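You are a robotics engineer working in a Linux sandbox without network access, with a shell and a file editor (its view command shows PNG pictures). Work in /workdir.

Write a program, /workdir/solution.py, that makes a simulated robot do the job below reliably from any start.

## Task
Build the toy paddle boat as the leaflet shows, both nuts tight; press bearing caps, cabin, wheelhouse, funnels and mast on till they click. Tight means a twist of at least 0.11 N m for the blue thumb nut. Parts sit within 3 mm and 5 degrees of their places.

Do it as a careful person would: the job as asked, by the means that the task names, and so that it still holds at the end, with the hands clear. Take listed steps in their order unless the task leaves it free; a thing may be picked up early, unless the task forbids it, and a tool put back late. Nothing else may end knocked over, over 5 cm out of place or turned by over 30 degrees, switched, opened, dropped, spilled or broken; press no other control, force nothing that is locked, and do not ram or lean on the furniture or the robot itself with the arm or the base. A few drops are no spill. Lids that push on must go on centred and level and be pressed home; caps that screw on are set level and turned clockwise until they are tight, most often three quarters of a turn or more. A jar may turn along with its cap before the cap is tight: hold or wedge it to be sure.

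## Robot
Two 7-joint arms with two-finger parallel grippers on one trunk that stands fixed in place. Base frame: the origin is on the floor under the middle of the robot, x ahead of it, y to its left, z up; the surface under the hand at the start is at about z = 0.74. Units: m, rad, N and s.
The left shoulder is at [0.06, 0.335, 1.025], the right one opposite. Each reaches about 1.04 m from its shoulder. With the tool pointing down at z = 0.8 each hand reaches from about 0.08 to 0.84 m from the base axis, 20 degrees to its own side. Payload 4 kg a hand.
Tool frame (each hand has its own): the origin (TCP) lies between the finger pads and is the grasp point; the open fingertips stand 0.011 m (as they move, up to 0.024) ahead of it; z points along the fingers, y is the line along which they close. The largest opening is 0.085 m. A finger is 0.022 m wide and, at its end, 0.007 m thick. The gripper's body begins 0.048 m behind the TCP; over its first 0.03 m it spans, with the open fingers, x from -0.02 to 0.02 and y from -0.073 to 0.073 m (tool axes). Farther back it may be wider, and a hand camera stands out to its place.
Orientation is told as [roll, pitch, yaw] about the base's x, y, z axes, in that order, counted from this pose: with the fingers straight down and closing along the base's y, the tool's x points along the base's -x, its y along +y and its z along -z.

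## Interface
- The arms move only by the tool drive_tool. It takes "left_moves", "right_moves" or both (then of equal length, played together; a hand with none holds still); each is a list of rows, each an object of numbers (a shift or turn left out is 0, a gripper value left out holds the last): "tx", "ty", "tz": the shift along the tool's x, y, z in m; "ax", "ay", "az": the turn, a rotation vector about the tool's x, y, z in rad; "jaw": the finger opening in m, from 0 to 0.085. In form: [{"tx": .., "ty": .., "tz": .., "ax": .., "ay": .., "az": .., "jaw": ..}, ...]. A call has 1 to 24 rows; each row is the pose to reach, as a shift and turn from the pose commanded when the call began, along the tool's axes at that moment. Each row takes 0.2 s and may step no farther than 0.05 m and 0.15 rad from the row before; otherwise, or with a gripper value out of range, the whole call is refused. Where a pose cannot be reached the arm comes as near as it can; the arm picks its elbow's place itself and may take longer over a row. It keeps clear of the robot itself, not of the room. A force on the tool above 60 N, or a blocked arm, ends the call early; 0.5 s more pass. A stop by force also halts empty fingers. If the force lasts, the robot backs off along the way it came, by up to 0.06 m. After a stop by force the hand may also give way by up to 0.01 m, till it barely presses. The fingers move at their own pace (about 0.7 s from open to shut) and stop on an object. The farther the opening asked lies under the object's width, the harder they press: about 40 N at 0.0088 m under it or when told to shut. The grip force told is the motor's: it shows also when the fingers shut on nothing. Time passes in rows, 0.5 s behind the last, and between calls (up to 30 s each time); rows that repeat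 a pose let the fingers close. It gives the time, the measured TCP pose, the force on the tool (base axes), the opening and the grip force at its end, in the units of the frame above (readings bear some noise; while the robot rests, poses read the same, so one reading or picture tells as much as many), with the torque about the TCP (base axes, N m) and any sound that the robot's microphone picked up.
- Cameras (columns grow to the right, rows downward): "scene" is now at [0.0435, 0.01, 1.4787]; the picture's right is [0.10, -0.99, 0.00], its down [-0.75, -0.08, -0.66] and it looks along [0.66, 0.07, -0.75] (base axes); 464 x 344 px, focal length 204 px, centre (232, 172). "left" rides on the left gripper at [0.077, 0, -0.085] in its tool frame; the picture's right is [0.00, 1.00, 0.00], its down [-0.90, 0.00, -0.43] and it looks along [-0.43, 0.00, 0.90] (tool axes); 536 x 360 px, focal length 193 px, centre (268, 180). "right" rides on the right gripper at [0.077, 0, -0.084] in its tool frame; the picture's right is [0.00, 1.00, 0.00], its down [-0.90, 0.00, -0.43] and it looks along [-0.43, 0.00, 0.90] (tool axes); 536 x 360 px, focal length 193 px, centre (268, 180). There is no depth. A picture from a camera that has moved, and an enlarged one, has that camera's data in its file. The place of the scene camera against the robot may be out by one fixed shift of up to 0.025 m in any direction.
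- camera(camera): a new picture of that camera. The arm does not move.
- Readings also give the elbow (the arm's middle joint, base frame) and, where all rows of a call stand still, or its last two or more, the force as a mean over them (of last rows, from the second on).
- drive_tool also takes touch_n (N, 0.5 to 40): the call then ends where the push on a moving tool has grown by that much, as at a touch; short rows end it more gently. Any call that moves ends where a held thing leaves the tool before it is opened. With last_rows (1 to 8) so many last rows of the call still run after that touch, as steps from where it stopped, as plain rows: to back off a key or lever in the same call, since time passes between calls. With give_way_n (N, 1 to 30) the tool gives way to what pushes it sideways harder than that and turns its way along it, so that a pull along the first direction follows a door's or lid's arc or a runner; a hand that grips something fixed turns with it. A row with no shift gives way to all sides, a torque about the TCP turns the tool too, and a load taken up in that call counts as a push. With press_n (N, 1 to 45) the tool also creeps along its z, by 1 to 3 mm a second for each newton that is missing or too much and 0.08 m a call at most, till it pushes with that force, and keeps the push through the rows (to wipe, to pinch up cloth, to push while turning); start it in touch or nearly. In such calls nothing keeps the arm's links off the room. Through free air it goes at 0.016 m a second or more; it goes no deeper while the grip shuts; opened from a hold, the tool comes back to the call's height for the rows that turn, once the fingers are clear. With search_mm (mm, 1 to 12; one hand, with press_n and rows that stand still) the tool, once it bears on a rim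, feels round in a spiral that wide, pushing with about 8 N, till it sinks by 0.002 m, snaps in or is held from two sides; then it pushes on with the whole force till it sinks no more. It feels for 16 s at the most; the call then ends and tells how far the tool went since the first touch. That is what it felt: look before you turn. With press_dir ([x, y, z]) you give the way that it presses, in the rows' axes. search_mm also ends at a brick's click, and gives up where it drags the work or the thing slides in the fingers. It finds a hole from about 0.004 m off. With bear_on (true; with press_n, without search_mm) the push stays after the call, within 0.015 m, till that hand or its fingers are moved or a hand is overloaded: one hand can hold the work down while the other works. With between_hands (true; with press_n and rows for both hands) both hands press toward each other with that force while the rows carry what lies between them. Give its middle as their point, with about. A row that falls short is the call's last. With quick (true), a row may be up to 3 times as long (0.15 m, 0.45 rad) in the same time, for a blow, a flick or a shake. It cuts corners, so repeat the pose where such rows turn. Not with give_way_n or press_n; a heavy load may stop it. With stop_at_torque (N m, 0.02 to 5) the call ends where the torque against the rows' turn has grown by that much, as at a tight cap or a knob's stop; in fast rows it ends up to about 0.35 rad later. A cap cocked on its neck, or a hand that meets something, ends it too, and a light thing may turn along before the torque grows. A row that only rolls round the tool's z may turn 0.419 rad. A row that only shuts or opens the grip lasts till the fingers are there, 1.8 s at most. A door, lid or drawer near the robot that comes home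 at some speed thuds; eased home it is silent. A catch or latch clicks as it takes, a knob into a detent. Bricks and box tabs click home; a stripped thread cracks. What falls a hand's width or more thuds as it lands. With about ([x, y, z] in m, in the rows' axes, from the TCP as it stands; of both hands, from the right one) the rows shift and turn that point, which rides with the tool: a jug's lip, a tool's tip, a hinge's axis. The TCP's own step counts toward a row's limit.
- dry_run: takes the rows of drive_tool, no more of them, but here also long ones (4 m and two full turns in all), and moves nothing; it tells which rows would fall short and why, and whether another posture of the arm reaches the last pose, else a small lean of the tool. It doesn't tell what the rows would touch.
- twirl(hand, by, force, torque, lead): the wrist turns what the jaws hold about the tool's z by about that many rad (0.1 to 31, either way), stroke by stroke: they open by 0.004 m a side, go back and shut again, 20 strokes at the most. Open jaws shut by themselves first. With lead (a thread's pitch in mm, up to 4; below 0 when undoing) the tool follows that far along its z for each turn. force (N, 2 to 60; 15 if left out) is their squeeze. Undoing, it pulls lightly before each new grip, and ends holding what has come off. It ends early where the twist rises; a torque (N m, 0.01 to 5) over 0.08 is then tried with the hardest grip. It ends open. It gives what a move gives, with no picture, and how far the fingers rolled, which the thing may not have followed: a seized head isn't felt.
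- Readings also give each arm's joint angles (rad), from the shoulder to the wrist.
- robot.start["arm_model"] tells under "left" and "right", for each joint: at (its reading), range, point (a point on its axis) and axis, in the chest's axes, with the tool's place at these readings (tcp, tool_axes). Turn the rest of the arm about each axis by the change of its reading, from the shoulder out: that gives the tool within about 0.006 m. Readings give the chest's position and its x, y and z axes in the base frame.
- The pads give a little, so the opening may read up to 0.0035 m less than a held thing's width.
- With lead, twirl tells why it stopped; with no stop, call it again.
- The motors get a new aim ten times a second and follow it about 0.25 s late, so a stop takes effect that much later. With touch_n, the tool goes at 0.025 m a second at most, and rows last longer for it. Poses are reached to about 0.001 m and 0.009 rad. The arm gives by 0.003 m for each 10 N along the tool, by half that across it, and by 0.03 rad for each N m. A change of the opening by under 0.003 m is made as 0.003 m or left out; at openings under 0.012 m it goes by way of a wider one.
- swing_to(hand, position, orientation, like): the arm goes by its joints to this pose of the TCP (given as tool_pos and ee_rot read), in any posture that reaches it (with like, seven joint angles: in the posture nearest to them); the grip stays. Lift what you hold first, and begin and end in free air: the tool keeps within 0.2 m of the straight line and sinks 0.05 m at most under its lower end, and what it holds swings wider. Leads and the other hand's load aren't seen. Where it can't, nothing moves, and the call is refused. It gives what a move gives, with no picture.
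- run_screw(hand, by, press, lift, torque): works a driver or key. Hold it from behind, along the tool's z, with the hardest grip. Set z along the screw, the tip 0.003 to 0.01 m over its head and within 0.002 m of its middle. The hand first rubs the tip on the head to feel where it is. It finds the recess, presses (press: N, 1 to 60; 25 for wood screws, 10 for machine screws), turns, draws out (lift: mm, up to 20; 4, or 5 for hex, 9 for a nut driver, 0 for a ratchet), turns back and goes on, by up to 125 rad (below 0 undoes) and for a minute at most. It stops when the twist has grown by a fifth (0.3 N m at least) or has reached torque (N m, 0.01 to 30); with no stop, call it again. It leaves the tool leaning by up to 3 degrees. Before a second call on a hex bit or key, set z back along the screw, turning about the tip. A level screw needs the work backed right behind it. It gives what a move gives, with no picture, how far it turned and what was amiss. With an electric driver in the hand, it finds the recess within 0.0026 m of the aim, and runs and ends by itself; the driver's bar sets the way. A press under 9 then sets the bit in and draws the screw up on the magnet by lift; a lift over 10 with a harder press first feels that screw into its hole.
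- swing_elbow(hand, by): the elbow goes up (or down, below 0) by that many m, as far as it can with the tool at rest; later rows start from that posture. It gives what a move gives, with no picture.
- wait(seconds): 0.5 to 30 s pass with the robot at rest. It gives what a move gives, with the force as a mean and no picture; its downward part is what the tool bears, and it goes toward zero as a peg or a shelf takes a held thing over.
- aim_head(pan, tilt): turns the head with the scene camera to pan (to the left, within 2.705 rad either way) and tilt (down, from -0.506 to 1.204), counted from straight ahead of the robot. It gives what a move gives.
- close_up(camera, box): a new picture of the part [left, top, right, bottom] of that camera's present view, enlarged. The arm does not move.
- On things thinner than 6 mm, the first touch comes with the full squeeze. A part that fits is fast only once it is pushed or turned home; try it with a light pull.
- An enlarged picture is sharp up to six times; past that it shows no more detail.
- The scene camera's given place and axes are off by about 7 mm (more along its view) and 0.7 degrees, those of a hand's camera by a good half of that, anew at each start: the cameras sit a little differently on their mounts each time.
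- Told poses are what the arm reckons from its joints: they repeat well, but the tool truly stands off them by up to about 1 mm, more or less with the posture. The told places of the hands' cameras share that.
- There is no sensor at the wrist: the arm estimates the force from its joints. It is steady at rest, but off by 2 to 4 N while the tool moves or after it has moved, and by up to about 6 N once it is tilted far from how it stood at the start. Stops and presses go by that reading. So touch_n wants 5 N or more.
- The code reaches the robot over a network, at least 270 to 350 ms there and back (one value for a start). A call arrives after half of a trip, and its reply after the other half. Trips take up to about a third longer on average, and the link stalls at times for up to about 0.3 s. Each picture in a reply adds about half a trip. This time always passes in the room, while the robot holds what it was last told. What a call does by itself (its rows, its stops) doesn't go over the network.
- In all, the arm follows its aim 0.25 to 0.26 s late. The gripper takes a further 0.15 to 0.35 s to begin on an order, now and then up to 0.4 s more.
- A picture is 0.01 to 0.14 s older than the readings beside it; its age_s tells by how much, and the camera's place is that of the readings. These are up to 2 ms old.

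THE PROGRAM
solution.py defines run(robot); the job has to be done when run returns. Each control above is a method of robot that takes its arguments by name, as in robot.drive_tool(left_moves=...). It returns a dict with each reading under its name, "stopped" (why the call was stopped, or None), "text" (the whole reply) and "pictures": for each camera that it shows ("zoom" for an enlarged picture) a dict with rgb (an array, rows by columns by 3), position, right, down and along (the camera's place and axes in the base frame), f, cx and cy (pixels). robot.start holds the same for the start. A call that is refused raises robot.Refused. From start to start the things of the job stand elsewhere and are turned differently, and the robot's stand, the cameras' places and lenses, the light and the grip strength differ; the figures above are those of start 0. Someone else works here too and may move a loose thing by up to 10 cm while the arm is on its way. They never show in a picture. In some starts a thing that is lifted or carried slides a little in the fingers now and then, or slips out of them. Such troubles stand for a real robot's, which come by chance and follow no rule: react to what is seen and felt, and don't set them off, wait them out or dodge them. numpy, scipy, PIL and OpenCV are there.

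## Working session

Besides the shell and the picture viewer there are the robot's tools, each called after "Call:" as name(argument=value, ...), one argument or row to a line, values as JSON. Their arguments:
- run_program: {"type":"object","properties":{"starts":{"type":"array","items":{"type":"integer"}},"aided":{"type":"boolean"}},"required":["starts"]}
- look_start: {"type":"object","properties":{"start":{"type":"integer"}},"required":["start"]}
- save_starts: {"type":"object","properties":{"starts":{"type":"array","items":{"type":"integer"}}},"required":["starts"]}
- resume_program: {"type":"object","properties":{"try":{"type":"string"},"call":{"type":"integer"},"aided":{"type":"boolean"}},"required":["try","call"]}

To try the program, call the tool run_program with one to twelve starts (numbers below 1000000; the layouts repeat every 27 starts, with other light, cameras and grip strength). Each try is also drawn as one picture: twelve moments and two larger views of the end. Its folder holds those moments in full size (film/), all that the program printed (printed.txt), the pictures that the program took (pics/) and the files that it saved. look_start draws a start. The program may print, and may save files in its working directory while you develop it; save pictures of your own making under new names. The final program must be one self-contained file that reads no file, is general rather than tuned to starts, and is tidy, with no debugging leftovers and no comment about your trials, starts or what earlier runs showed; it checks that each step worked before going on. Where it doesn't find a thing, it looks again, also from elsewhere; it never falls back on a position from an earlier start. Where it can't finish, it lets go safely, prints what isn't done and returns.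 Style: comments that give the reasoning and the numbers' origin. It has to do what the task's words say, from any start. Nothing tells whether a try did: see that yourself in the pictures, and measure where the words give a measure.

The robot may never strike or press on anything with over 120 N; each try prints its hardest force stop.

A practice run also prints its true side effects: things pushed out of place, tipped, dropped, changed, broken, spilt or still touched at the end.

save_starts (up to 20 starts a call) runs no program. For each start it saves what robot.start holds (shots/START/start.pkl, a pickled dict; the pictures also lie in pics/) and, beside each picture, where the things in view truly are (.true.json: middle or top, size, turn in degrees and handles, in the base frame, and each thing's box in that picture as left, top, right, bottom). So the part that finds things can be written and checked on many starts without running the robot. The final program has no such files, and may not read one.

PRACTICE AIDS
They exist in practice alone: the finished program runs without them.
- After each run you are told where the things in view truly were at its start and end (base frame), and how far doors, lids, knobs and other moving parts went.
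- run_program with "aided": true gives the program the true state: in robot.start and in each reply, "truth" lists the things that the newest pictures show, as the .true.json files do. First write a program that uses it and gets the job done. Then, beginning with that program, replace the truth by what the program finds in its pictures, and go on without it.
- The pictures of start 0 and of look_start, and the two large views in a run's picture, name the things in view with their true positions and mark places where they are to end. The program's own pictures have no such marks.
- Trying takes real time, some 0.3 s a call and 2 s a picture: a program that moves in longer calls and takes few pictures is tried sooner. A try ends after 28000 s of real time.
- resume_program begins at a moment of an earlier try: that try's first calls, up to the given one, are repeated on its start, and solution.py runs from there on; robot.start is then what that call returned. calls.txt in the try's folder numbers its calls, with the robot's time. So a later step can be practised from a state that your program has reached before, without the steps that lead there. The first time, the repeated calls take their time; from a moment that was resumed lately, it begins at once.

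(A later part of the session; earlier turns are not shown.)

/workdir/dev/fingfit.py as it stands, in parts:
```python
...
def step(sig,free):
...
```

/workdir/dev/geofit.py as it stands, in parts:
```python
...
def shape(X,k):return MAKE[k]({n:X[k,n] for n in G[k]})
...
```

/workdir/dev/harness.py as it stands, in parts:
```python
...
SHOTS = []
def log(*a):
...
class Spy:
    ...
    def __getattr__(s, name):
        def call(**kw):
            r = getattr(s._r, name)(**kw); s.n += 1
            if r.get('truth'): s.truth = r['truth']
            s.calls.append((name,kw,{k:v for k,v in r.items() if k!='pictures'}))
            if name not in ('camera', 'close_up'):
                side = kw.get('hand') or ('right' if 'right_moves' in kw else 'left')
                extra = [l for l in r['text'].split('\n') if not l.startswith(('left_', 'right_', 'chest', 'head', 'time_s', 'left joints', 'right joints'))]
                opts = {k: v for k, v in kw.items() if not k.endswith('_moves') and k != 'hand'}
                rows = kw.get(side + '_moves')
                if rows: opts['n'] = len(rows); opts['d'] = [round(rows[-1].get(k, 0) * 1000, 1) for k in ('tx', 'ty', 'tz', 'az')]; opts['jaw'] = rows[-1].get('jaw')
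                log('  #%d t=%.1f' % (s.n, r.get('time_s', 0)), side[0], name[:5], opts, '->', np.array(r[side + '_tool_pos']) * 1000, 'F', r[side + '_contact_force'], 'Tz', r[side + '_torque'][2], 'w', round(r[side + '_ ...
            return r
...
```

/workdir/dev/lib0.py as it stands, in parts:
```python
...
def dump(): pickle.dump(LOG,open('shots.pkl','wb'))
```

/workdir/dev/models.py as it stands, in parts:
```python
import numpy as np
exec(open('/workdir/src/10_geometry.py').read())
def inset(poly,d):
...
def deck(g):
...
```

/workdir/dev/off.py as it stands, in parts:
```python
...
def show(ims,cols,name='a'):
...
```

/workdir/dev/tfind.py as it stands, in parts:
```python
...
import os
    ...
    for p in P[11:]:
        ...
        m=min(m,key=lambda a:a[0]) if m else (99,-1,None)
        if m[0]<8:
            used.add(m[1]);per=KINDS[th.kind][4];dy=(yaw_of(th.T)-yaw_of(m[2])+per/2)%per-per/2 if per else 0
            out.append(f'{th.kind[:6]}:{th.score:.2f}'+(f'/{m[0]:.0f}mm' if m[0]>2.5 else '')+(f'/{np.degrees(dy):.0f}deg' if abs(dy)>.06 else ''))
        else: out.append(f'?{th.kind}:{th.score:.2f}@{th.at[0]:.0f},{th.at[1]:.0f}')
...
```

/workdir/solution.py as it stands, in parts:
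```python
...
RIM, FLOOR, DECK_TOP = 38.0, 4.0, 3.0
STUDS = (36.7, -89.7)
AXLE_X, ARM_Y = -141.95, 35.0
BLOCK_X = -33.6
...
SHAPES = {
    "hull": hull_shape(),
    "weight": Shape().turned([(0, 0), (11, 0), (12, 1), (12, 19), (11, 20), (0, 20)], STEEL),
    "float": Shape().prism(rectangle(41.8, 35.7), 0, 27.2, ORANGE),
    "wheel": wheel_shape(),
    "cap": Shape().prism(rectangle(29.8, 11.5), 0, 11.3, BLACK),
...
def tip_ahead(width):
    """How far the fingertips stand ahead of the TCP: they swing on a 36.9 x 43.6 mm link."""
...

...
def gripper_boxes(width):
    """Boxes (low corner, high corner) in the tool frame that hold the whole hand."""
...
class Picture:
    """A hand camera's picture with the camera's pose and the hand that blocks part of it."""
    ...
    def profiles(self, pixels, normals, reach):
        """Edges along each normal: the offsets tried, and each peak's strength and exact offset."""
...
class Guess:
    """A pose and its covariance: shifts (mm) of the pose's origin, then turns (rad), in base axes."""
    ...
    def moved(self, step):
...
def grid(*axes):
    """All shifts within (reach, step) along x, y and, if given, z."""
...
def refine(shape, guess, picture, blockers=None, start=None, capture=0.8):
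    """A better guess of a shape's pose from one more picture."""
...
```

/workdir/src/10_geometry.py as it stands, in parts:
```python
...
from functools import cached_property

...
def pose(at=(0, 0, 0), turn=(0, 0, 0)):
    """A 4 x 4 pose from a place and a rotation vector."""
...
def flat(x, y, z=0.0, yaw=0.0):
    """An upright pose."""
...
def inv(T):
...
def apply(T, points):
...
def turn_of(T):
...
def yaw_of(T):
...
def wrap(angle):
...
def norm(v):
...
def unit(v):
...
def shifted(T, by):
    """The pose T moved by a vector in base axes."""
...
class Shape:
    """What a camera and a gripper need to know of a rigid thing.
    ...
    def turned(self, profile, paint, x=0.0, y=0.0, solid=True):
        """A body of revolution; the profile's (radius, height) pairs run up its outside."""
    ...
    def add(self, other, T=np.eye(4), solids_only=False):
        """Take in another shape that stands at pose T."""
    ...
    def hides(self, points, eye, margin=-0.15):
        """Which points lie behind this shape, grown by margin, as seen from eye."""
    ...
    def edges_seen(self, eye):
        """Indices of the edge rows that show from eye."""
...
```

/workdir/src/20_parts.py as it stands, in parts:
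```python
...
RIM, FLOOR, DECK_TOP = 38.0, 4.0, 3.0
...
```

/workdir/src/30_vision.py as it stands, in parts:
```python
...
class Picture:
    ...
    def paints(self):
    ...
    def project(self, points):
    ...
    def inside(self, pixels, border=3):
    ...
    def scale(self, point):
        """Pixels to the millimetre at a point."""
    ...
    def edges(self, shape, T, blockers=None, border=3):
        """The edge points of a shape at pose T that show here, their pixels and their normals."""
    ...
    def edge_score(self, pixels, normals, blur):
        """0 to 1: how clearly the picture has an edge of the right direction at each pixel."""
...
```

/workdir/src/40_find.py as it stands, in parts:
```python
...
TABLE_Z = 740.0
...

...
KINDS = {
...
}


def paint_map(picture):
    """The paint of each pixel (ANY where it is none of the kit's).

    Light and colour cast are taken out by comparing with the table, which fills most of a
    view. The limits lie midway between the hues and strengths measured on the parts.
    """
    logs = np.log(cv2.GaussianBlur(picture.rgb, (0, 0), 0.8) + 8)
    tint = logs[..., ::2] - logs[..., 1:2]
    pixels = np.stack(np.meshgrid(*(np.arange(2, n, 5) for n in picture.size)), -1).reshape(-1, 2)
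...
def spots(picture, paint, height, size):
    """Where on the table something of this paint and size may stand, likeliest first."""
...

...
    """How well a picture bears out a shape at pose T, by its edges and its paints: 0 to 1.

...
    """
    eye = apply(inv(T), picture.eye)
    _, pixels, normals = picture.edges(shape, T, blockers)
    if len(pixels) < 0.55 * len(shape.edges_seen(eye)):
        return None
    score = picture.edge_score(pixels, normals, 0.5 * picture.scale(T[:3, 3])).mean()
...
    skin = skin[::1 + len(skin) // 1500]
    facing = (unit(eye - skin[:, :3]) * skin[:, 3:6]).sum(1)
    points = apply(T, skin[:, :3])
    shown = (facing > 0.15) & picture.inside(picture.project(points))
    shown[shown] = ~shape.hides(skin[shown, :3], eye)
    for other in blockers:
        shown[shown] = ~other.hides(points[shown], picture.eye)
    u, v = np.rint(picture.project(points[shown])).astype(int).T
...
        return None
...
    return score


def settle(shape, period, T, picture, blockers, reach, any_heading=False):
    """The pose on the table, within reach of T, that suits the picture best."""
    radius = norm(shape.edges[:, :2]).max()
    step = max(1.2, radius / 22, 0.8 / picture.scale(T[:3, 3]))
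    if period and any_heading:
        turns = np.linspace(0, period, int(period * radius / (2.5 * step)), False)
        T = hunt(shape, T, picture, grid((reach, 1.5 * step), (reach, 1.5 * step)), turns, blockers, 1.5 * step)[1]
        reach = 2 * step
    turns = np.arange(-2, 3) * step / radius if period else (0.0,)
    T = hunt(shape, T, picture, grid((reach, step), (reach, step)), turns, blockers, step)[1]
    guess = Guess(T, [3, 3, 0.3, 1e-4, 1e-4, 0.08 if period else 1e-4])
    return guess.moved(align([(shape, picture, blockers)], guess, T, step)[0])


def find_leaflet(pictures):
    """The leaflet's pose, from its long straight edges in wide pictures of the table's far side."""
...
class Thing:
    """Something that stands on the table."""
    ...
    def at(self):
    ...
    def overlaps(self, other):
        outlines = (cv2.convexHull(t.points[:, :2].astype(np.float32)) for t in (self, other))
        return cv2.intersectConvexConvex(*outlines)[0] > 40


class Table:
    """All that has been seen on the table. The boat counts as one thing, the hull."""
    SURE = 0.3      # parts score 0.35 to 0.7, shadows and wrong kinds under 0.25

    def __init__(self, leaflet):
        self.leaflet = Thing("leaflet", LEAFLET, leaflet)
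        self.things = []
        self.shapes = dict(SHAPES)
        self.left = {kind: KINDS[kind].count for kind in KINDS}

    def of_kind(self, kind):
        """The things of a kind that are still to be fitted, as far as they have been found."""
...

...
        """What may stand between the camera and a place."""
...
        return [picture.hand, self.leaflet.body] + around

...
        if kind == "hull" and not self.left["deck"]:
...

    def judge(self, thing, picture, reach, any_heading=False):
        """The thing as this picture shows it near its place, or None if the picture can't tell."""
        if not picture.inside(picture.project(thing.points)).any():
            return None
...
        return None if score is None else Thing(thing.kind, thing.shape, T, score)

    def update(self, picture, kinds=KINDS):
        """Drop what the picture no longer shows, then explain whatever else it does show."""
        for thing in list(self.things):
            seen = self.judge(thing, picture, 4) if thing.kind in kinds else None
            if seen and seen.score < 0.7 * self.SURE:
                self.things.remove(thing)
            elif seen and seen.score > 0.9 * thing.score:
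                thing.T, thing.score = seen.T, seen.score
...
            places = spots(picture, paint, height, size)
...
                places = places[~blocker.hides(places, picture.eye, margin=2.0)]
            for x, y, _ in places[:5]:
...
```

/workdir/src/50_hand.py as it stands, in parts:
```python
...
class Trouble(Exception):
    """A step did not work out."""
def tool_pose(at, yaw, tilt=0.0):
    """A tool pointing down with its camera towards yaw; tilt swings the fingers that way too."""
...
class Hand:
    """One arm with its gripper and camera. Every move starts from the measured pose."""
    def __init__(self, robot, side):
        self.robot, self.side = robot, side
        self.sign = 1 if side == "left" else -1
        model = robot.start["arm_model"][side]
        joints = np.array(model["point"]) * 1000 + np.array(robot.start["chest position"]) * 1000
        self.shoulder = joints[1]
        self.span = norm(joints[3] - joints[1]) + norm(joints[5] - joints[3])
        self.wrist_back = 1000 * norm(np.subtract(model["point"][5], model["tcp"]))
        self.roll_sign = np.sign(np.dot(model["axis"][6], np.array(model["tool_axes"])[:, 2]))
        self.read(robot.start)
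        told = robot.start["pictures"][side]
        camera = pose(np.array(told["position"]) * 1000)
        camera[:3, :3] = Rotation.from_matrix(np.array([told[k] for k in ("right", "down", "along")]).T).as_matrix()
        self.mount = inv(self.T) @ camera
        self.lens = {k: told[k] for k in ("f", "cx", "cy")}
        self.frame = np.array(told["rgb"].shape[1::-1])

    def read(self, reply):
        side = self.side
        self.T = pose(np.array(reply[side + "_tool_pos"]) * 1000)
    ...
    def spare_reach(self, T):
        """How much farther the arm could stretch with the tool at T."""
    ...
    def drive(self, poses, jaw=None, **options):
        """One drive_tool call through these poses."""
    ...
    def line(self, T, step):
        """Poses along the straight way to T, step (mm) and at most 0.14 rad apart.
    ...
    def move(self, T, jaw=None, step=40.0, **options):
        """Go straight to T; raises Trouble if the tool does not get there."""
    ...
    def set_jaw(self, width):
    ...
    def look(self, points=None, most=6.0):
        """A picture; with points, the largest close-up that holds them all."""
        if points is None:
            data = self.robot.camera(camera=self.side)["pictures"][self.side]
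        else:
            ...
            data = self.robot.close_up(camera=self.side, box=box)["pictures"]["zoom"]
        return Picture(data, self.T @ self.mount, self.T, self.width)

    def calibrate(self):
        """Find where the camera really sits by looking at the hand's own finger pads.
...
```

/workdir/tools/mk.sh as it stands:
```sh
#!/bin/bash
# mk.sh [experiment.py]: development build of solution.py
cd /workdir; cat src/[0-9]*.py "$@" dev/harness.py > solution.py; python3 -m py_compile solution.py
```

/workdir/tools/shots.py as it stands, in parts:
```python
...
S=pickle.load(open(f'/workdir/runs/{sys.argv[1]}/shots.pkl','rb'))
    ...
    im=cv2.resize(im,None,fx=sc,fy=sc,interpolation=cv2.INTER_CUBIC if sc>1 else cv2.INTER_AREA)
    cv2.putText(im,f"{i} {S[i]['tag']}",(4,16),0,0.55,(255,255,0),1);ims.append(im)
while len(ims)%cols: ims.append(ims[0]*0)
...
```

```bash
cd /workdir && python3 - <<'E'
s=open('src/40_find.py').read()
a=s.index("def likeness(");b=s.index("def settle(")
s=s[:a]+'''def likeness(shape, paint, T, picture, blockers):
    """How well a picture bears out a shape at pose T, by its edges and its paints: 0 to 1.

    None if too little of it, or of the paint that gives it away, would show here to tell.
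    """
    eye = apply(inv(T), picture.eye)
    _, pixels, normals = picture.edges(shape, T, blockers)
    if len(pixels) < 0.55 * len(shape.edges_seen(eye)):
        return None
    score = picture.edge_score(pixels, normals, 0.5 * picture.scale(T[:3, 3])).mean()
    skin = shape.skin[shape.skin[:, 6] != ANY]
    skin = skin[::1 + len(skin) // 1500]
    facing = (unit(eye - skin[:, :3]) * skin[:, 3:6]).sum(1)
    points = apply(T, skin[:, :3])
    shown = (facing > 0.15) & picture.inside(picture.project(points))
    shown[shown] = ~shape.hides(skin[shown, :3], eye)
    for other in blockers:
        shown[shown] = ~other.hides(points[shown], picture.eye)
    u, v = np.rint(picture.project(points[shown])).astype(int).T
    wanted, seen, facing = skin[shown, 6], picture.paints[v, u], facing[shown]
    if facing[wanted == paint].sum() < 3:       # under 27 mm2
        return None
    # Pale paints in the shade look like the table, and steel looks like whatever it mirrors.
    right = (seen == wanted) | (np.isin(wanted, (WHITE, CREAM, STEEL)) & np.isin(seen, (WHITE, CREAM, ANY)))
    for each in np.unique(wanted):
        weight = facing * (wanted == each)
        if each == paint or weight.sum() > 0.25 * facing.sum():
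            score *= min(1.0, (right * weight).sum() / weight.sum() / 0.6) ** 2
    return score


'''+s[b:]
a=s.index("    def judge(")
s=s[:a]+'''    def mark(self, kind):
        """The paint that gives a kind away, with that patch's height and size."""
        if kind == "hull" and not self.left["deck"]:
            return CREAM, RIM, KINDS[kind].size
        return KINDS[kind].paint, KINDS[kind].height, KINDS[kind].size

    def judge(self, thing, picture, reach, any_heading=False):
        """The thing as this picture shows it near its place, or None if the picture can't tell."""
        if not picture.inside(picture.project(thing.points)).any():
            return None
        blockers = self.blockers(picture, thing.at, [t for t in self.things if t is not thing and not t.overlaps(thing)])
        T = settle(thing.shape, KINDS[thing.kind].period, thing.T, picture, blockers, reach, any_heading)
        score = likeness(thing.shape, self.mark(thing.kind)[0], T, picture, blockers)
        return None if score is None else Thing(thing.kind, thing.shape, T, score)

    def update(self, picture, kinds=KINDS):
        """Drop what the picture no longer shows, then explain whatever else it does show."""
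        for thing in list(self.things):
            seen = self.judge(thing, picture, 4) if thing.kind in kinds else None
            if seen and seen.score < 0.7 * self.SURE:
                self.things.remove(thing)
            elif seen and seen.score > 0.9 * thing.score:
                thing.T, thing.score = seen.T, seen.score
        for kind in (k for k in KINDS if k in kinds and self.left[k]):
            paint, height, size = self.mark(kind)
            places = spots(picture, paint, height, size)
            known = [t.body for t in self.things if t.kind == kind or KINDS[t.kind].rank < KINDS[kind].rank]
            for blocker in [picture.hand, self.leaflet.body] + known:
                places = places[~blocker.hides(places, picture.eye, margin=2.0)]
            for x, y, _ in places[:5]:
                seen = self.judge(Thing(kind, self.shapes[kind], flat(x, y, TABLE_Z)), picture, 8 + size / 4, True)
                if seen and seen.score > self.SURE:
                    rivals = [t for t in self.things if t.overlaps(seen)]
                    if all((KINDS[kind].rank, -seen.score) < (KINDS[t.kind].rank, -t.score) for t in rivals):
                        self.things = [t for t in self.things if t not in rivals] + [seen]
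'''
a=s.index("    def blockers(");b=s.index("    def mark(")
s=s[:a]+'''    def blockers(self, picture, near, things):
        """What may stand between the camera and a place."""
        around = [t.body for t in things if norm(t.at - near) < 120 + norm(t.shape.cloud).max()]
        return [picture.hand, self.leaflet.body] + around

'''+s[b:]
a=s.index("# kind: how many");b=s.index("def paint_map")
s=s[:a]+'''# How many there are; the paint that gives it away, with that patch's height and size; the turn
# after which it looks the same again (0: round); and its rank: a piece of a large thing can pass
# for a small thing, so where two claim one place the lower rank wins.
Kind = namedtuple("Kind", "count paint height size period rank")
KINDS = {
    "hull": Kind(1, RED, 20, 110, 2 * np.pi, 0),
    "deck": Kind(1, CREAM, 6, 110, 2 * np.pi, 1),
    "wheel": Kind(1, YELLOW, 40, 50, np.pi, 2),
    "cabin": Kind(1, WHITE, 30, 55, 2 * np.pi, 2),
    "float": Kind(1, ORANGE, 22, 40, np.pi, 3),
    "ring": Kind(1, ORANGE, 8, 45, 0, 3),
    "wheelhouse": Kind(1, WHITE, 27, 32, 2 * np.pi, 3),
    "funnel": Kind(2, BLACK, 35, 24, 0, 4),
    "nut": Kind(2, BLUE, 12, 20, 0, 4),
    "mast": Kind(1, YELLOW, 10, 16, 0, 4),
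    "purple sailor": Kind(1, PURPLE, 12, 12, 0, 4),
    "green sailor": Kind(1, GREEN, 12, 12, 0, 4),
    "cap": Kind(2, BLACK, 9, 18, np.pi, 4),
    "weight": Kind(2, STEEL, 20, 24, 0, 5),
}


'''+s[b:]
s=s.replace("{kind: KINDS[kind][0] for kind in KINDS}","{kind: KINDS[kind].count for kind in KINDS}")
open('src/40_find.py','w').write(s)
s=open('src/10_geometry.py').read()
if 'namedtuple' not in s: s="from collections import namedtuple\n"+s
open('src/10_geometry.py','w').write(s)
E
export OMP_NUM_THREADS=1 OPENBLAS_NUM_THREADS=1; (python3 dev/tfind.py 0.25 0 6 > /tmp/o1 2>&1 &  python3 dev/tfind.py 0.25 6 11 > /tmp/o2 2>&1; wait); cat /tmp/o1 /tmp/o2
```

```text
start0 4s 27s hull:0.51 deck:0.65 wheel:0.57 cabin:0.57 float:0.55 ring:0.63 wheelh:0.50 ?wheelhouse:0.32@871,148 ?wheelhouse:0.27@867,-107 ?wheelhouse:0.25@869,43 funnel:0.66 ?funnel:0.60@705,-270 nut:0.56 nut:0.57 ?mast:0.53@737,-361 purple:0.64 cap:0.67 cap:0.72 ?cap:0.44@779,123 weight:0.57 weight:0.45 ?weight:0.39@629,-219 MISSED [('green sailor', array([ 626., -220.]))]
start1 4s 29s hull:0.56 deck:0.64 wheel:0.54 cabin:0.64 float:0.66 ring:0.64 wheelh:0.66 ?wheelhouse:0.26@714,-271 funnel:0.56 funnel:0.57 nut:0.53 nut:0.48 ?mast:0.56@552,-337 green :0.62 cap:0.62 ?cap:0.26@654,361 cap:0.61 ?cap:0.26@752,16 ?cap:0.33@761,38 weight:0.55 weight:0.39 ?weight:0.29@936,232 MISSED [('purple sailor', array([ 701., -273.]))]
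start11 4s 23s hull:0.59 deck:0.62 wheel:0.59 cabin:0.61/3mm float:0.55 ring:0.62 wheelh:0.61 funnel:0.66 ?funnel:0.60@664,-233 nut:0.55 nut:0.51 ?mast:0.50@703,-312 purple:0.58 green :0.69 cap:0.69 cap:0.59 weight:0.40 weight:0.37 ?weight:0.31@941,93 MISSED []
start13 4s 23s hull:0.52 deck:0.66 wheel:0.59 cabin:0.67 float:0.65 ring:0.63 ?wheelhouse:0.31@933,119 wheelh:0.62 ?funnel:0.65@673,-270 funnel:0.63 nut:0.55 nut:0.56 ?mast:0.50@718,-212 purple:0.53 green :0.72 cap:0.75 cap:0.69 weight:0.45 weight:0.42 MISSED []
start16 4s 27s hull:0.56 deck:0.61 wheel:0.57 cabin:0.59 float:0.62 ring:0.61 ?wheelhouse:0.28@889,76 ?wheelhouse:0.30@887,173 wheelh:0.64 ?wheelhouse:0.26@898,-24 funnel:0.57 funnel:0.56 nut:0.50 nut:0.56 ?mast:0.52@607,-356 purple:0.55 green :0.74 cap:0.59 cap:0.57 ?cap:0.43@728,35 ?cap:0.51@735,60 ?cap:0.28@757,145 ?cap:0.49@743,92 weight:0.48 weight:0.37 ?weight:0.25@730,-245 ?weight:0.27@676,-263 MISSED []
start17 4s 24s hull:0.58 deck:0.63 wheel:0.55 cabin:0.63 float:0.59 ring:0.62 wheelh:0.57 funnel:0.60 ?funnel:0.63@659,-308 nut:0.61 nut:0.53 ?mast:0.50@609,-313 purple:0.63 green :0.66 cap:0.58 cap:0.69 weight:0.51 weight:0.40 MISSED []
start2 4s 24s hull:0.60 deck:0.64 wheel:0.57 cabin:0.59 float:0.61 ring:0.63 wheelh:0.56 funnel:0.60 funnel:0.56 nut:0.53 nut:0.55 ?mast:0.57@698,-237 purple:0.61 green :0.67 cap:0.64 cap:0.65 ?cap:0.31@734,92 ?cap:0.52@719,28 weight:0.39 weight:0.32 MISSED []
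start4 4s 28s hull:0.58 deck:0.65 wheel:0.59 cabin:0.63 float:0.56 ring:0.64 wheelh:0.61 ?wheelhouse:0.31@899,39 ?wheelhouse:0.29@898,91 ?wheelhouse:0.28@904,-91 ?wheelhouse:0.31@911,-222 funnel:0.61 ?funnel:0.58@696,-267 nut:0.57 nut:0.59 ?mast:0.51@602,-298 purple:0.63 green :0.68 cap:0.68 cap:0.56 weight:0.52 weight:0.36 MISSED []
start5 4s 23s hull:0.57 deck:0.63 wheel:0.62 cabin:0.60 float:0.58 ring:0.60 wheelh:0.61 ?wheelhouse:0.31@905,-108 funnel:0.59/3mm nut:0.44/3mm nut:0.52 ?mast:0.48@599,-311 purple:0.60 green :0.62 cap:0.61 cap:0.71 weight:0.48 weight:0.39 MISSED [('funnel', array([ 687., -346.]))]
start7 4s 24s hull:0.57 deck:0.66 wheel:0.59 cabin:0.60 float:0.62 ring:0.65 wheelh:0.63 funnel:0.59 ?funnel:0.61@659,-354 nut:0.57 nut:0.62 ?mast:0.58@580,-246 purple:0.69 green :0.76 cap:0.74 cap:0.56 weight:0.53 weight:0.42 ?weight:0.31@921,201 ?weight:0.37@923,267 MISSED []
start9 4s 24s hull:0.53 deck:0.59 wheel:0.47 cabin:0.60 float:0.52 ring:0.60 wheelh:0.56 funnel:0.58 ?funnel:0.55@569,-263 nut:0.47 nut:0.47 ?mast:0.50@670,-309 purple:0.28 green :0.63 cap:0.66 cap:0.53 weight:0.51 weight:0.34 MISSED []
```

```bash
cd /workdir && python3 - <<'E'
s=open('src/40_find.py').read()
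s=s.replace('''    score = picture.edge_score(pixels, normals, 0.5 * picture.scale(T[:3, 3])).mean()
''','''    scores = picture.edge_score(pixels, normals, 0.5 * picture.scale(T[:3, 3]))
    # A real thing has edges all round; a shadow or a corner of something else has a weak side.
    around = np.argsort(np.arctan2(*(pixels - pixels.mean(0)).T))
    score = (scores.mean() + min(scores[side].mean() for side in np.array_split(around, 5))) / 2
''').replace("shown = (facing > 0.15)","shown = (facing > 0.3)").replace("< 3:       # under 27 mm2","< 4:       # under 36 mm2")
s=s.replace('''                if seen and seen.score > self.SURE:
''','''                if seen and seen.score > self.SURE and not seen.overlaps(self.leaflet):
''')
s=s.replace("return cv2.intersectConvexConvex(*outlines)[0] > 40","return cv2.intersectConvexConvex(*outlines)[0] > 25")
open('src/40_find.py','w').write(s)
E
sed -i 's/if m\[0\]<8:/if m[0]<8 or (th.kind in("mast","funnel") and th.score>.4):/; s/if m\[0\]>2.5 else/if 8>m[0]>2.5 else/; s/f.{th.kind\[:6\]}:/f\x27{th.kind[:2]}:/' dev/tfind.py
export OMP_NUM_THREADS=1 OPENBLAS_NUM_THREADS=1; (python3 dev/tfind.py 0.22 0 6 > /tmp/o1 2>&1 &  python3 dev/tfind.py 0.22 6 11 > /tmp/o2 2>&1; wait); cat /tmp/o1 /tmp/o2 | sed 's/0\././g'
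```

```text
start0 4s 28s hu:.49 de:.63 wh:.53 ca:.54 fl:.47 ri:.62 wh:.40 fu:.63 fu:.56 nu:.52 nu:.56 ma:.47 pu:.59 gr:.57 ca:.64 ca:.68 ?cap:.35@779,123 we:.55 we:.42 MISSED []
start1 4s 30s hu:.51 de:.62 wh:.50 ca:.61 fl:.65 ri:.63 wh:.62 fu:.49 fu:.53 nu:.51 nu:.47 ma:.52 gr:.63 ca:.53 ca:.58 we:.50 we:.36 ?weight:.28@706,-271 MISSED [('purple sailor', array([ 701., -273.]))]
start11 4s 23s hu:.57 de:.59 wh:.54 ca:.57/3mm fl:.46 ri:.61 wh:.56/3mm fu:.64 fu:.59 nu:.47 nu:.53 ma:.46 gr:.56 ca:.60 ca:.48 we:.41 we:.32 ?weight:.24@710,-260 MISSED [('purple sailor', array([ 711., -258.]))]
start13 4s 24s hu:.49 de:.64 wh:.52 ca:.64 fl:.60 ri:.62 wh:.58 fu:.58 fu:.58 nu:.53 nu:.53 ma:.46 gr:.67 ca:.74 ca:.66 we:.40 we:.37 MISSED [('purple sailor', array([ 584., -26.]))]
start16 4s 29s hu:.52 de:.59 wh:.56 ca:.56 fl:.60 ri:.60 wh:.58 fu:.50 fu:.50 nu:.49 nu:.53 ma:.43 pu:.51 gr:.64 ca:.54 ca:.52 ?cap:.35@728,35 ?cap:.35@745,98 we:.44 we:.35 MISSED []
start17 4s 25s hu:.54 de:.61 wh:.53 ca:.60 fl:.54 ri:.61 wh:.48 fu:.48 fu:.62 nu:.59 nu:.52 ma:.46 pu:.56 gr:.61 ca:.52 ca:.65 we:.48 we:.35 MISSED []
start2 4s 25s hu:.57 de:.62 wh:.52 ca:.58 fl:.58 ri:.63 wh:.48 fu:.50 fu:.52 nu:.51 nu:.52 ma:.50 pu:.51 gr:.64 ca:.61 ca:.60 ?cap:.32@719,28 we:.38 we:.24 MISSED []
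start4 4s 28s hu:.55 de:.63 wh:.51 ca:.60 fl:.51 ri:.63 wh:.50 fu:.52 fu:.54 nu:.55 nu:.57 ma:.45 pu:.56 gr:.63 ca:.65 ca:.44 we:.50 we:.36 MISSED []
start5 4s 21s hu:.57 de:.60 wh:.59 ca:.57 fl:.51 ri:.60 wh:.53 fu:.53/3mm fu:.50 nu:.43/3mm nu:.49 ma:.47 pu:.55 gr:.59 ca:.55 ca:.68 we:.42 we:.35 MISSED []
start7 4s 25s hu:.54 de:.63 wh:.53 ca:.58 fl:.60 ri:.63 wh:.56 fu:.65 fu:.59 nu:.56 nu:.58 ma:.53 pu:.63 gr:.64 ca:.72 ca:.47 we:.50 we:.38 MISSED []
start9 4s 27s hu:.49 de:.56 wh:.45 ca:.57 fl:.46 ri:.59 wh:.49 fu:.54 fu:.54 nu:.44 nu:.43 ma:.43 gr:.56 ca:.61 ca:.46 we:.48 we:.25 MISSED [('purple sailor', array([ 708., -28.]))]
```

```bash
cd /workdir && python3 - <<'E'
s=open('src/50_hand.py').read()
s=s.replace("""        self.frame = np.array(told["rgb"].shape[1::-1])
""","""        self.frame = np.array(told["rgb"].shape[1::-1])
        self.table_tint = None      # the table's colour as this camera sees it
        self.load = None            # the part in the fingers
""").replace("return Picture(data, self.T @ self.mount, self.T, self.width)","return Picture(data, self.T @ self.mount, self.T, self.width, self.table_tint)")
open('src/50_hand.py','w').write(s)
s=open('src/40_find.py').read()
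s=s.replace("SURE = 0.3      # parts score 0.35 to 0.7, shadows and wrong kinds under 0.25","SURE = 0.23     # parts score 0.4 to 0.7, dull steel down to 0.25, the bare table under 0.1")
open('src/40_find.py','w').write(s)
E
cat > src/60_plan.py <<'E'


# ---------------------------------------------------------------- choosing a grip

# width: between the pads; turns: headings of the tool against the part (0 and pi close across
# it); x, height: the point of the part that is held; low: how far over the part's underside the
# fingertips end; ahead: offsets of the pads towards the camera
Grip = namedtuple("Grip", "width turns x height low ahead", defaults=[(0.0,)])
ROUND, ACROSS, ALONG = tuple(np.arange(24) * np.pi / 12), (0.0, np.pi), (np.pi / 2, -np.pi / 2)
GRIPS = {
    "weight": [Grip(24.0, ROUND, 0, 15, 9)],                        # over the 6 mm pocket
    "float": [Grip(35.7, ACROSS, 0, 20, 12), Grip(41.8, ALONG, 0, 21, 15)],
    "wheel": [Grip(48.4, ACROSS, 0, 47, 41)],                       # by the rims, over the arms' pegs
    "cap": [Grip(29.8, ALONG, 0, 7, 2.5, (-4.5, 4.5))],             # off-centre, to miss the wheel
    "deck": [Grip(61.9, ALONG, BLOCK_X, 9, 4.8), Grip(45.9, ACROSS, BLOCK_X + 8, 9, 4.8)],
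    "nut": [Grip(21.4, ROUND, 0, 8, 3)],
    "purple sailor": [Grip(17.4, ROUND, 0, 8, 3)],
    "green sailor": [Grip(17.4, ROUND, 0, 8, 3)],
    "ring": [Grip(34.0, ROUND, 0, 5, 1.7)],
    "cabin": [Grip(51.9, ACROSS, 0, 22, 12), Grip(67.9, ALONG, 0, 27, 21)],
    "wheelhouse": [Grip(37.9, ACROSS, 0, 26, 17), Grip(31.9, ALONG, 1, 26, 17)],    # by its roof
    "funnel": [Grip(20.8, ROUND, 0, 34, 27)],                       # by its band
    "mast": [Grip(18.2, ROUND, 0, 5, 1.7)],
}
TILTS = (0.0, 0.15, 0.3, 0.45, 0.6)
Plan = namedtuple("Plan", "cost hand grip opening take put")    # take, put: the tool against the part


def grip_pose(grip, turn, tilt, ahead):
    """The tool's pose in the part's frame."""
    # The pad's lowest point is on its 4.8 mm corner, 6.2 mm off its middle line.
    tips = 4.8 + (grip.height - grip.low - 4.8 - 6.2 * abs(np.sin(tilt))) / np.cos(tilt)
    T = tool_pose((grip.x + ahead * np.cos(turn), ahead * np.sin(turn), grip.height), turn, tilt)
    return T @ pose((0, 0, tips - tip_ahead(grip.width)))


def clearance(T, width, points, most=10.0):
    """The gap between the hand at T and the nearest of these points."""
    q = apply(inv(T), points)
    boxes = gripper_boxes(width)
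    q = q[((q > boxes[:, 0].min(0) - most) & (q < boxes[:, 1].max(0) + most)).all(1)].astype(np.float32)
    for low, high in boxes.astype(np.float32):
        most = norm(np.maximum(np.maximum(low - q, q - high), 0)).min(initial=most)
    return most


def strain(hand, T):
    """How awkward a pose is for an arm; infinite if it is out of its range."""
    spare = min(hand.spare_reach(T), hand.spare_reach(shifted(T, (0, 0, 70))))
    outward = T[:3, 3] - hand.shoulder
    # The last joint has its stop where the camera faces the shoulder.
    roll = abs(wrap(yaw_of(T) - np.arctan2(outward[1], outward[0])))
    if spare < 8 or roll > 2.4:
        return np.inf
    return max(0, 60 - spare) / 12 + roll ** 2 / 2


def stance_cost(hand, T, width, points, leaflet):
    """What speaks against coming straight down to T with the jaws this far open."""
    cost = strain(hand, T)
    if np.isfinite(cost):
        tips = apply(T, [(x, 0, tip_ahead(width) - 1.5) for x in (-9, 9)])[:, 2].min() - 1.5
        points = points[points[:, 2] > tips - 1.0]
        gap = min(clearance(shifted(T, (0, 0, up)), width, points) for up in (0, 20))
        gap = min([gap] + [clearance(shifted(T, (0, 0, up)), width, leaflet, 20) - 8 for up in (0, 70)])
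        cost += np.inf if gap < 1.0 else 12 / gap
    return cost


def plan_move(hands, thing, goal, table, tilts=TILTS):
    """The easiest way for one hand to take a thing and set it at the goal pose, or None."""
    others = np.vstack([t.points for t in table.things if t is not thing])
    ends = [(T, others[norm(others[:, :2] - T[:2, 3]) < 170]) for T in (thing.T, goal)]
    leaflet, period = table.leaflet.points, KINDS[thing.kind].period
    best = Plan(np.inf, *[None] * 5)
    for tilt, hand, grip in product(tilts, hands, GRIPS[thing.kind]):
        for ahead, (room, penalty) in product(grip.ahead, ((12, 0), (6, 3))):
            base = 6 * tilt + penalty + 0.5 * GRIPS[thing.kind].index(grip)
            if base >= best.cost:
                continue
            holds = [grip_pose(grip, turn, tilt, ahead) for turn in grip.turns]
            take, put = (np.array([stance_cost(hand, T @ hold, grip.width + extra, points, leaflet) for hold in holds])
                         for (T, points), extra in zip(ends, (room, 5)))
            # A part that looks the same when turned may be put down turned.
            costs = take[:, None] + put + (np.where(np.eye(len(holds)), 0, np.inf) if period > np.pi else 0)
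            i, j = np.unravel_index(costs.argmin(), costs.shape)
            if base + costs[i, j] < best.cost:
                best = Plan(base + costs[i, j], hand, grip, grip.width + room, holds[i], holds[j])
    return best if best.hand else None
E
sed -i 's/^from functools import cached_property/from functools import cached_property\nfrom itertools import product/' src/10_geometry.py
cat > src/70_build.py <<'E'


# ---------------------------------------------------------------- building

# The leaflet's steps: the part, the part it goes on, its place in that one's frame, how far it
# slides over its peg or into its pocket, and how it is fastened.
Step = namedtuple("Step", "kind on place travel fit")
STEPS = [
    Step("weight", "hull", flat(4.6, 22, FLOOR), 6, "set"),
    Step("weight", "hull", flat(4.6, -22, FLOOR), 6, "set"),
    Step("float", "hull", flat(-45.5, 0, FLOOR), 7, "set"),
    Step("wheel", "hull", flat(AXLE_X, 0, 31 - 26.6), 10, "set"),
    Step("cap", "hull", flat(AXLE_X, ARM_Y, 37.8), 5.5, "click"),
    Step("cap", "hull", flat(AXLE_X, -ARM_Y, 37.8), 5.5, "click"),
    Step("deck", "hull", flat(0, 0, RIM), 16, "set"),
    Step("nut", "hull", flat(STUDS[0], 0, RIM + DECK_TOP), 13, "screw"),
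    Step("nut", "hull", flat(STUDS[1], 0, RIM + DECK_TOP), 13, "screw"),
    Step("purple sailor", "deck", flat(15.5, 31, DECK_TOP), 8, "set"),
    Step("green sailor", "deck", flat(15.5, -31, DECK_TOP), 8, "set"),
    Step("ring", "deck", flat(72.7, 0, DECK_TOP), 10.5, "set"),
    Step("cabin", "deck", flat(BLOCK_X, 0, DECK_TOP), 10, "click"),
    Step("wheelhouse", "cabin", flat(17, 0, 33), 8, "click"),
    Step("funnel", "cabin", flat(-21.2, 14.1, 33), 9.5, "click"),
    Step("funnel", "cabin", flat(-21.2, -14.1, 33), 9.5, "click"),
    Step("mast", "wheelhouse", flat(-3, 0, 27), 8, "click"),
]


class Builder:
    def __init__(self, robot):
        self.robot = robot
        self.hands = [Hand(robot, "left"), Hand(robot, "right")]
        self.table = None
        self.fitted = [("hull", np.eye(4))]     # kind and place in the boat's frame

    # ------------------------------------------------------------ looking round

    def get_ready(self):
        """Calibrate both cameras and find the leaflet, the hull and the deck."""
        views = []
        for hand in self.hands:
            hand.move(tool_pose((700, 260 * hand.sign, 1030), 0, 0.55), jaw=85)
            if hand.calibrate() < 0.7:
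                raise Trouble(f"the {hand.side} camera doesn't show its fingers")
            hand.set_jaw(85)
            views.append(hand.look())
        self.table = Table(find_leaflet(views))
        for hand, view in zip(self.hands, views):
            self.table.update(view, ("hull", "deck"))
            hand.table_tint = view.table_tint
            self.park(hand)

    def park(self, hand):
        self.travel(hand, tool_pose((520, 430 * hand.sign, 1010), 0, 0.1))

    def missing(self, kinds):
        return [kind for kind in kinds if len(self.table.of_kind(kind)) < self.table.left[kind]]

    def survey(self, kinds=KINDS):
        """Look the table over, strip by strip, till these kinds have all been found."""
        left, right = self.hands
        for hand, y, strips in ((left, 330, (370,)), (left, 120, (130,)), (right, -90, (-280, -60)),
                                (right, -330, (-280, -60)), (left, 400, (130, 480)), (left, 100, (370,))):
            if not self.missing(kinds):
                break
            self.use(hand)
            self.travel(hand, tool_pose((600, y, 1110), 0, 0.28), jaw=85)
            for strip, x in product(strips, (625, 835)):
                self.table.update(hand.look([(x - 125, strip - 190, TABLE_Z), (x + 125, strip + 190, TABLE_Z)]))

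    @property
    def boat(self):
        if self.missing(["hull"]):
            raise Trouble("the hull is not to be seen")
        return self.table.of_kind("hull")[0]

    def place_of(self, kind):
        """Where a fitted part belongs, in the boat's frame."""
        return next(T for name, T in self.fitted if name == kind)

    def goal(self, step):
        return self.boat.T @ self.place_of(step.on) @ step.place

    # ------------------------------------------------------------ moving

    def use(self, hand):
        """Get the other hand out of this one's way."""
        other = self.hands[hand.sign > 0]
        if other.at[1] * other.sign < 420 or other.at[0] > 540:
            self.park(other)

    def travel(self, hand, T, jaw=None):
        """Go up, over whatever stands on the way, and down to T."""
        start = hand.T
        points = np.vstack([t.points for t in self.table.things] + [[0, 0, TABLE_Z]])
        way = T[:2, 3] - start[:2, 3]
        along = np.clip((points[:, :2] - start[:2, 3]) @ way / max(way @ way, 1), 0, 1)
        passed = points[norm(points[:, :2] - start[:2, 3] - np.outer(along, way)) < 125]
        hang = 27.0
        if hand.load:
            hang = max(hang, *(-(hand.load.shape.cloud @ (R @ hand.load.T)[2, :3]).min() - (R @ hand.load.T)[2, 3]
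                               + R[2, 3] for R in (start, T)))
        level = passed[:, 2].max(initial=TABLE_Z) + hang + 14
        if start[2, 3] < level - 3:
            hand.move(shifted(start, (0, 0, level - start[2, 3])))
        over = shifted(T, (0, 0, max(0, level - T[2, 3])))
        leaflet = self.table.leaflet.points
        if min(clearance(P, 85, leaflet, 20) for P in hand.line(over, 30)) < 8:
            back = lambda P: shifted(P, (min(0, 640 - P[0, 3]), 0, 0))
            hand.move(back(hand.T))
            hand.move(back(over))
        hand.move(over, jaw)
        if over[2, 3] > T[2, 3] + 1:
            hand.move(T)

    def creep(self, hand, T, force, step=1.5):
        """Ease straight to T; True if something stopped the tool before."""
        poses = hand.line(T, step)
        while poses:
            hand.drive(poses[:22] + [T] * (len(poses) <= 22), touch_n=force)
            if hand.stopped:
                return True
            poses = poses[22:]
        return False

    # ------------------------------------------------------------ taking a part

    def inspect(self, hand, thing):
        """Look round a thing from close by, for it or its neighbours may have been moved."""
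        around = thing.at + grid((110, 110), (110, 110))
        self.table.update(hand.look(around))
        if thing not in self.table.things:
            return False
        picture = hand.look(thing.points)
        blockers = self.table.blockers(picture, thing.at, [t for t in self.table.things if t is not thing])
        period = KINDS[thing.kind].period
        seen = []
        for turn in (0, np.pi) if thing.kind in ("cabin", "wheelhouse") else (0,):
            T = settle(thing.shape, period, thing.T @ flat(0, 0, 0, turn), picture, blockers, 4)
            _, pixels, normals = picture.edges(thing.shape, T, blockers)
            strength, offsets = picture.profiles(pixels, normals, 3)
            faint = (strength * (np.abs(offsets) < 1.5)).max(1)
            seen.append(((faint / (faint + 2)).mean(), T))
        note("inspect", thing.kind, [(round(float(s), 3), T[:3, 3] - thing.at, yaw_of(T)) for s, T in seen])
        thing.T = max(seen, key=lambda s: s[0])[1]
        return True

    def take(self, plan, thing):
        hand = plan.hand
        T = thing.T @ plan.take
        top = max(t.points[:, 2].max() for t in self.table.things if t is thing or norm(t.at - thing.at) < 60)
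        above = max(top + 5 - thing.at[2] - plan.grip.low, 5)
        hand.move(shifted(T, (0, 0, above)), plan.opening)
        if self.creep(hand, T, 7, step=4):
            raise Trouble(f"the fingers met something on their way down to the {thing.kind}")
        hand.set_jaw(max(plan.grip.width - 11, 0))
        if not -4.5 < hand.width - plan.grip.width < 2 or hand.squeeze < 8:
            raise Trouble(f"the fingers did not close on the {thing.kind}")
        self.table.things.remove(thing)
        # The jaws centre the part and square it; the table still tells its height.
        held = inv(hand.T) @ thing.T
        held[1, 3] = inv(plan.take)[1, 3]
        hand.load = Thing(thing.kind, thing.shape, held)
        self.measure_load(hand, hand.look(self.near_fingers(hand)), (1.0, 0.4, 0.15, 0.004, 0.004, 0.015))

    def near_fingers(self, hand, room=6):
        points = apply(hand.T, hand.load.points)
        return np.vstack([points + (room, room, room), points - (room, room, room)])

    def measure_load(self, hand, picture, spread):
        """Fit the held part's pose; the spread is along the heading, the jaws and the vertical."""
        load = hand.load
        if not KINDS[load.kind].period:
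            spread = spread[:5] + (1e-4,)
        guess = Guess(hand.T @ load.T, spread, flat(0, 0, 0, yaw_of(hand.T))[:3, :3])
        better = refine(load.shape, guess, picture)
        note("load", load.kind, round(better.support, 2), (better.at - guess.at) @ flat(0, 0, 0, yaw_of(hand.T))[:3, :3],
             turn_of(better.T @ inv(guess.T)) * 1000, np.sqrt(np.diag(better.cov))[:3])
        trace(picture, load.shape, better.T, None)
        load.T = inv(hand.T) @ better.T
        return better.support

    # ------------------------------------------------------------ fitting a part

    def aim(self, hand, step, turn):
        """From over the boat, the tool pose that puts the held part in its place."""
        boat, load = self.boat, hand.load
        body = lambda: Shape().add(load.shape, hand.T @ load.T, solids_only=True)
        wide = hand.look(boat.points)
        blockers = [wide.hand, body()]
        T = settle(boat.shape, 2 * np.pi, boat.T, wide, blockers, 8)
        whole = refine(boat.shape, Guess(T, (2, 2, 0.3, 0.002, 0.002, 0.02)), wide, blockers)
        note("boat", round(whole.support, 2), whole.at, yaw_of(whole.T), whole.at - boat.at, turn_of(whole.T)[:2] * 1000)
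        trace(wide, boat.shape, whole.T, blockers)
        boat.T = flat(*whole.at[:2], TABLE_Z, yaw_of(whole.T))
        place = self.place_of(step.on)
        seat = apply(whole.T @ place @ step.place, grid((16, 16), (16, 16)))
        close = hand.look(np.vstack([self.near_fingers(hand), seat]))
        self.measure_load(hand, close, (0.3, 0.15, 0.5, 0.004, 0.004, 0.004))
        rest = Shape()
        for kind, P in self.fitted:
            if kind != step.on:
                rest.add(SHAPES[kind], whole.T @ P, solids_only=True)
        blockers = [close.hand, body(), rest]
        base = refine(SHAPES[step.on], Guess(whole.T @ place, (0.6, 0.6, 0.15, 0.001, 0.001, 0.004)), close, blockers)
        note("base", round(base.support, 2), base.at - (whole.T @ place)[:3, 3], turn_of(base.T @ inv(whole.T @ place)) * 1000)
        trace(close, SHAPES[step.on], base.T, blockers)
        return base.T @ step.place @ turn @ inv(load.T)

    def bring(self, step):
        """Take the step's part and hold it just over its place; gives the tool's seated pose."""
        for _ in range(4):
            self.survey([step.kind])
            plans = [(plan_move(self.hands, t, self.goal(step), self.table, (0.0,) if step.fit == "screw" else TILTS), t)
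                     for t in self.table.of_kind(step.kind)]
            plans = [p for p in plans if p[0]]
            if not plans:
                raise Trouble(f"no hand can bring the {step.kind}")
            plan, thing = min(plans, key=lambda p: p[0].cost)
            hand, before = plan.hand, thing.T
            note("plan", step.kind, hand.side, round(plan.cost, 1), plan.grip.width, plan.opening, "tilt", np.arccos(-plan.take[2, 2]),
                 "yaw", yaw_of(thing.T @ plan.take), yaw_of(self.goal(step) @ plan.put))
            self.use(hand)
            self.travel(hand, shifted(thing.T @ plan.take, (0, 0, 70)), jaw=max(plan.opening, 60))
            if self.inspect(hand, thing) and abs(wrap(yaw_of(thing.T) - yaw_of(before))) < 0.2:
                break
        self.take(plan, thing)
        turn = plan.put @ inv(plan.take)
        over = 22 + step.travel
        self.travel(hand, shifted(self.goal(step) @ plan.put, (0, 0, over)))
        seated = self.aim(hand, step, turn)
        hand.move(shifted(seated, (0, 0, step.travel + 3)))
        note("off", hand.at - seated[:3, 3], turn_of(hand.T @ inv(seated)) * 1000)
        return hand, plan, seated

    def let_go(self, hand, width):
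        hand.set_jaw(width + 5)
        hand.load = None
        hand.move(shifted(hand.T, (0, 0, 45)))

    def note_fitted(self, step):
        self.fitted.append((step.kind, self.place_of(step.on) @ step.place))
        self.table.left[step.kind] -= 1
        whole = Shape()
        for kind, T in self.fitted:
            whole.add(SHAPES[kind], T)
        self.boat.shape = self.table.shapes["hull"] = whole
E
cat >> dev/harness.py <<'E'
def note(*a): log(*[round(float(x),3) if isinstance(x,(float,np.floating)) else x for x in a])
def trace(p,shape,T,blockers):
    SHOTS[p.index].setdefault('marks',[]).append(p.edges(shape,T,blockers)[1].astype('f4'))
def save(b,name):
    "checkpoint for resume_program"
    st=dict(hands=[{k:v for k,v in vars(h).items() if k not in('robot','load')} for h in b.hands],fitted=b.fitted,left=b.table.left,leaflet=b.table.leaflet.T,
        things=[(t.kind,t.T,t.score) for t in b.table.things],loads=[h.load and (h.load.kind,h.load.T) for h in b.hands],extra=getattr(b,'extra',None),
        more={k:v for k,v in vars(b).items() if k not in('robot','hands','table','fitted','extra')})
    n=b.robot.n+BASE;pickle.dump(st,open('ck_%d.pkl'%n,'wb'));log('== checkpoint',name,'call',n)
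def restore(robot):
    import base64
    st=pickle.loads(base64.b64decode(STATE));b=Builder.__new__(Builder);b.robot=robot;b.hands=[]
    for d,l in zip(st['hands'],st['loads']):
        h=Hand.__new__(Hand);vars(h).update(d);h.robot=robot;h.load=l and Thing(l[0],SHAPES[l[0]],l[1]);b.hands.append(h)
    b.fitted=st['fitted'];b.table=Table(st['leaflet']);b.table.left=st['left'];b.extra=st['extra'];vars(b).update(st['more'])
    whole=Shape()
    for k,T in b.fitted: whole.add(SHAPES[k],T)
    b.table.shapes['hull']=whole
    b.table.things=[Thing(k,b.table.shapes[k],T,s) for k,T,s in st['things']]
    return b
STATE=None;BASE=0
E
cat > tools/res.sh <<'E'
#!/bin/bash
# res.sh RUN CALL exp.py : development build that resumes from a checkpoint
cd /workdir; cat src/[0-9]*.py $3 dev/harness.py > solution.py
echo "STATE='$(base64 -w0 runs/$1/ck_$2.pkl)';BASE=$2" >> solution.py; python3 -m py_compile solution.py
E
chmod +x tools/res.sh
python3 - <<'E'
s=open('/workdir/tools/shots.py').read()
s=s.replace("    cv2.putText","    for m,c in zip(S[i].get('marks',[]),((0,255,0),(255,0,255),(0,255,255))):\n        for q in m: im[min(int((q[1]+.5)*sc),im.shape[0]-1),min(int((q[0]+.5)*sc),im.shape[1]-1)]=c\n    cv2.putText")
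open('/workdir/tools/shots.py','w').write(s)
s=open('/workdir/dev/harness.py').read()
s=s.replace("log('  #%d t=%.1f' % (s.n, r.get('time_s', 0)), side[0], name[:5], opts, '->',","log('  #%d' % (s.n+BASE), side[0], name[:5], *['%s=%s'%kv for kv in opts.items() if kv[1] is not None], '->',")
open('/workdir/dev/harness.py','w').write(s)
E
cat > dev/e6.py <<'E'
def run(robot):
    b=Builder(robot);b.get_ready();b.survey();save(b,'survey')
    for st in STEPS[:4]:
        hand,plan,seated=b.bring(st)
        b.creep(hand,shifted(seated,(0,0,-2.5)),5)
        note('depth',hand.at-seated[:3,3])
        b.let_go(hand,plan.grip.width);b.note_fitted(st)
        p=hand.look(apply(b.goal(st),SHAPES[st.kind].cloud*1.5));trace(p,b.boat.shape,b.boat.T,None)
        save(b,st.kind)
    hand,plan,seated=b.bring(STEPS[4]);b.extra=(seated,);save(b,'cap over')
E
tools/mk.sh dev/e6.py
```

```text
(no output)
```

Call:
run_program(
  starts=[2],
  aided=true,
)

```text
start 2: the program ran to its end; ended at 211 s after 120 calls; force stops 0; side effects: boat keeper0 is still touched; picture: runs/013_start2/film.png
truly, at the start (base frame, m): red boat hull middle [0.67, 0.065, 0.767], turned -103.0 degrees; steel ballast weight middle [0.592, 0.254, 0.75], turned -86.0 degrees; steel ballast weight middle [0.643, 0.347, 0.75], turned -86.0 degrees; orange float block middle [0.583, 0.412, 0.754], turned -80.0 degrees; yellow paddle wheel middle [0.676, 0.274, 0.766], turned -83.0 degrees; cream deck middle [0.799, -0.216, 0.747], turned -104.0 degrees; green sailor middle [0.567, -0.202, 0.758], turned -99.0 degrees; purple sailor middle [0.55, -0.276, 0.758], turned -98.0 degrees; orange life ring middle [0.582, -0.151, 0.745], turned -82.0 degrees; black bearing cap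 middle [0.663, 0.424, 0.746], turned -83.0 degrees; black bearing cap middle [0.713, 0.357, 0.746], turned -77.0 degrees; blue thumb nut middle [0.687, -0.139, 0.749], turned -72.0 degrees; blue thumb nut middle [0.698, -0.181, 0.749], turned -107.0 degrees; white cabin middle [0.796, 0.266, 0.761], turned -103.0 degrees; blue wheelhouse middle [0.836, 0.415, 0.757], turned -144.0 degrees; red funnel middle [0.647, -0.278, 0.759], turned -62.0 degrees
truly, at the end (base frame, m): red boat hull middle [0.67, 0.065, 0.767], turned -103.0 degrees; steel ballast weight middle [0.642, 0.038, 0.754], turned -99.0 degrees; steel ballast weight middle [0.684, 0.028, 0.754], turned -84.0 degrees; orange float block middle [0.674, 0.082, 0.758], turned -103.0 degrees; yellow paddle wheel middle [0.695, 0.176, 0.771], turned -103.0 degrees; cream deck middle [0.799, -0.216, 0.747], turned -104.0 degrees; green sailor middle [0.567, -0.202, 0.758], turned -99.0 degrees; purple sailor middle [0.55, -0.276, 0.758], turned -98.0 degrees; orange life ring middle [0.582, -0.151, 0.745], turned -82.0 degrees; black bearing cap middle [0.729, 0.168, 0.792], turned -102.0 degrees; black bearing cap middle [0.713, 0.357, 0.746], turned -77.0 degrees; blue thumb nut middle [0.687, -0.139, 0.749], turned -72.0 degrees; blue thumb nut middle [0.698, -0.181, 0.749], turned -107.0 degrees; white cabin middle [0.796, 0.266, 0.761], turned -103.0 degrees; blue wheelhouse middle [0.836, 0.415, 0.757], turned -144.0 degrees; red funnel middle [0.647, -0.278, 0.759], turned -62.0 degrees
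```

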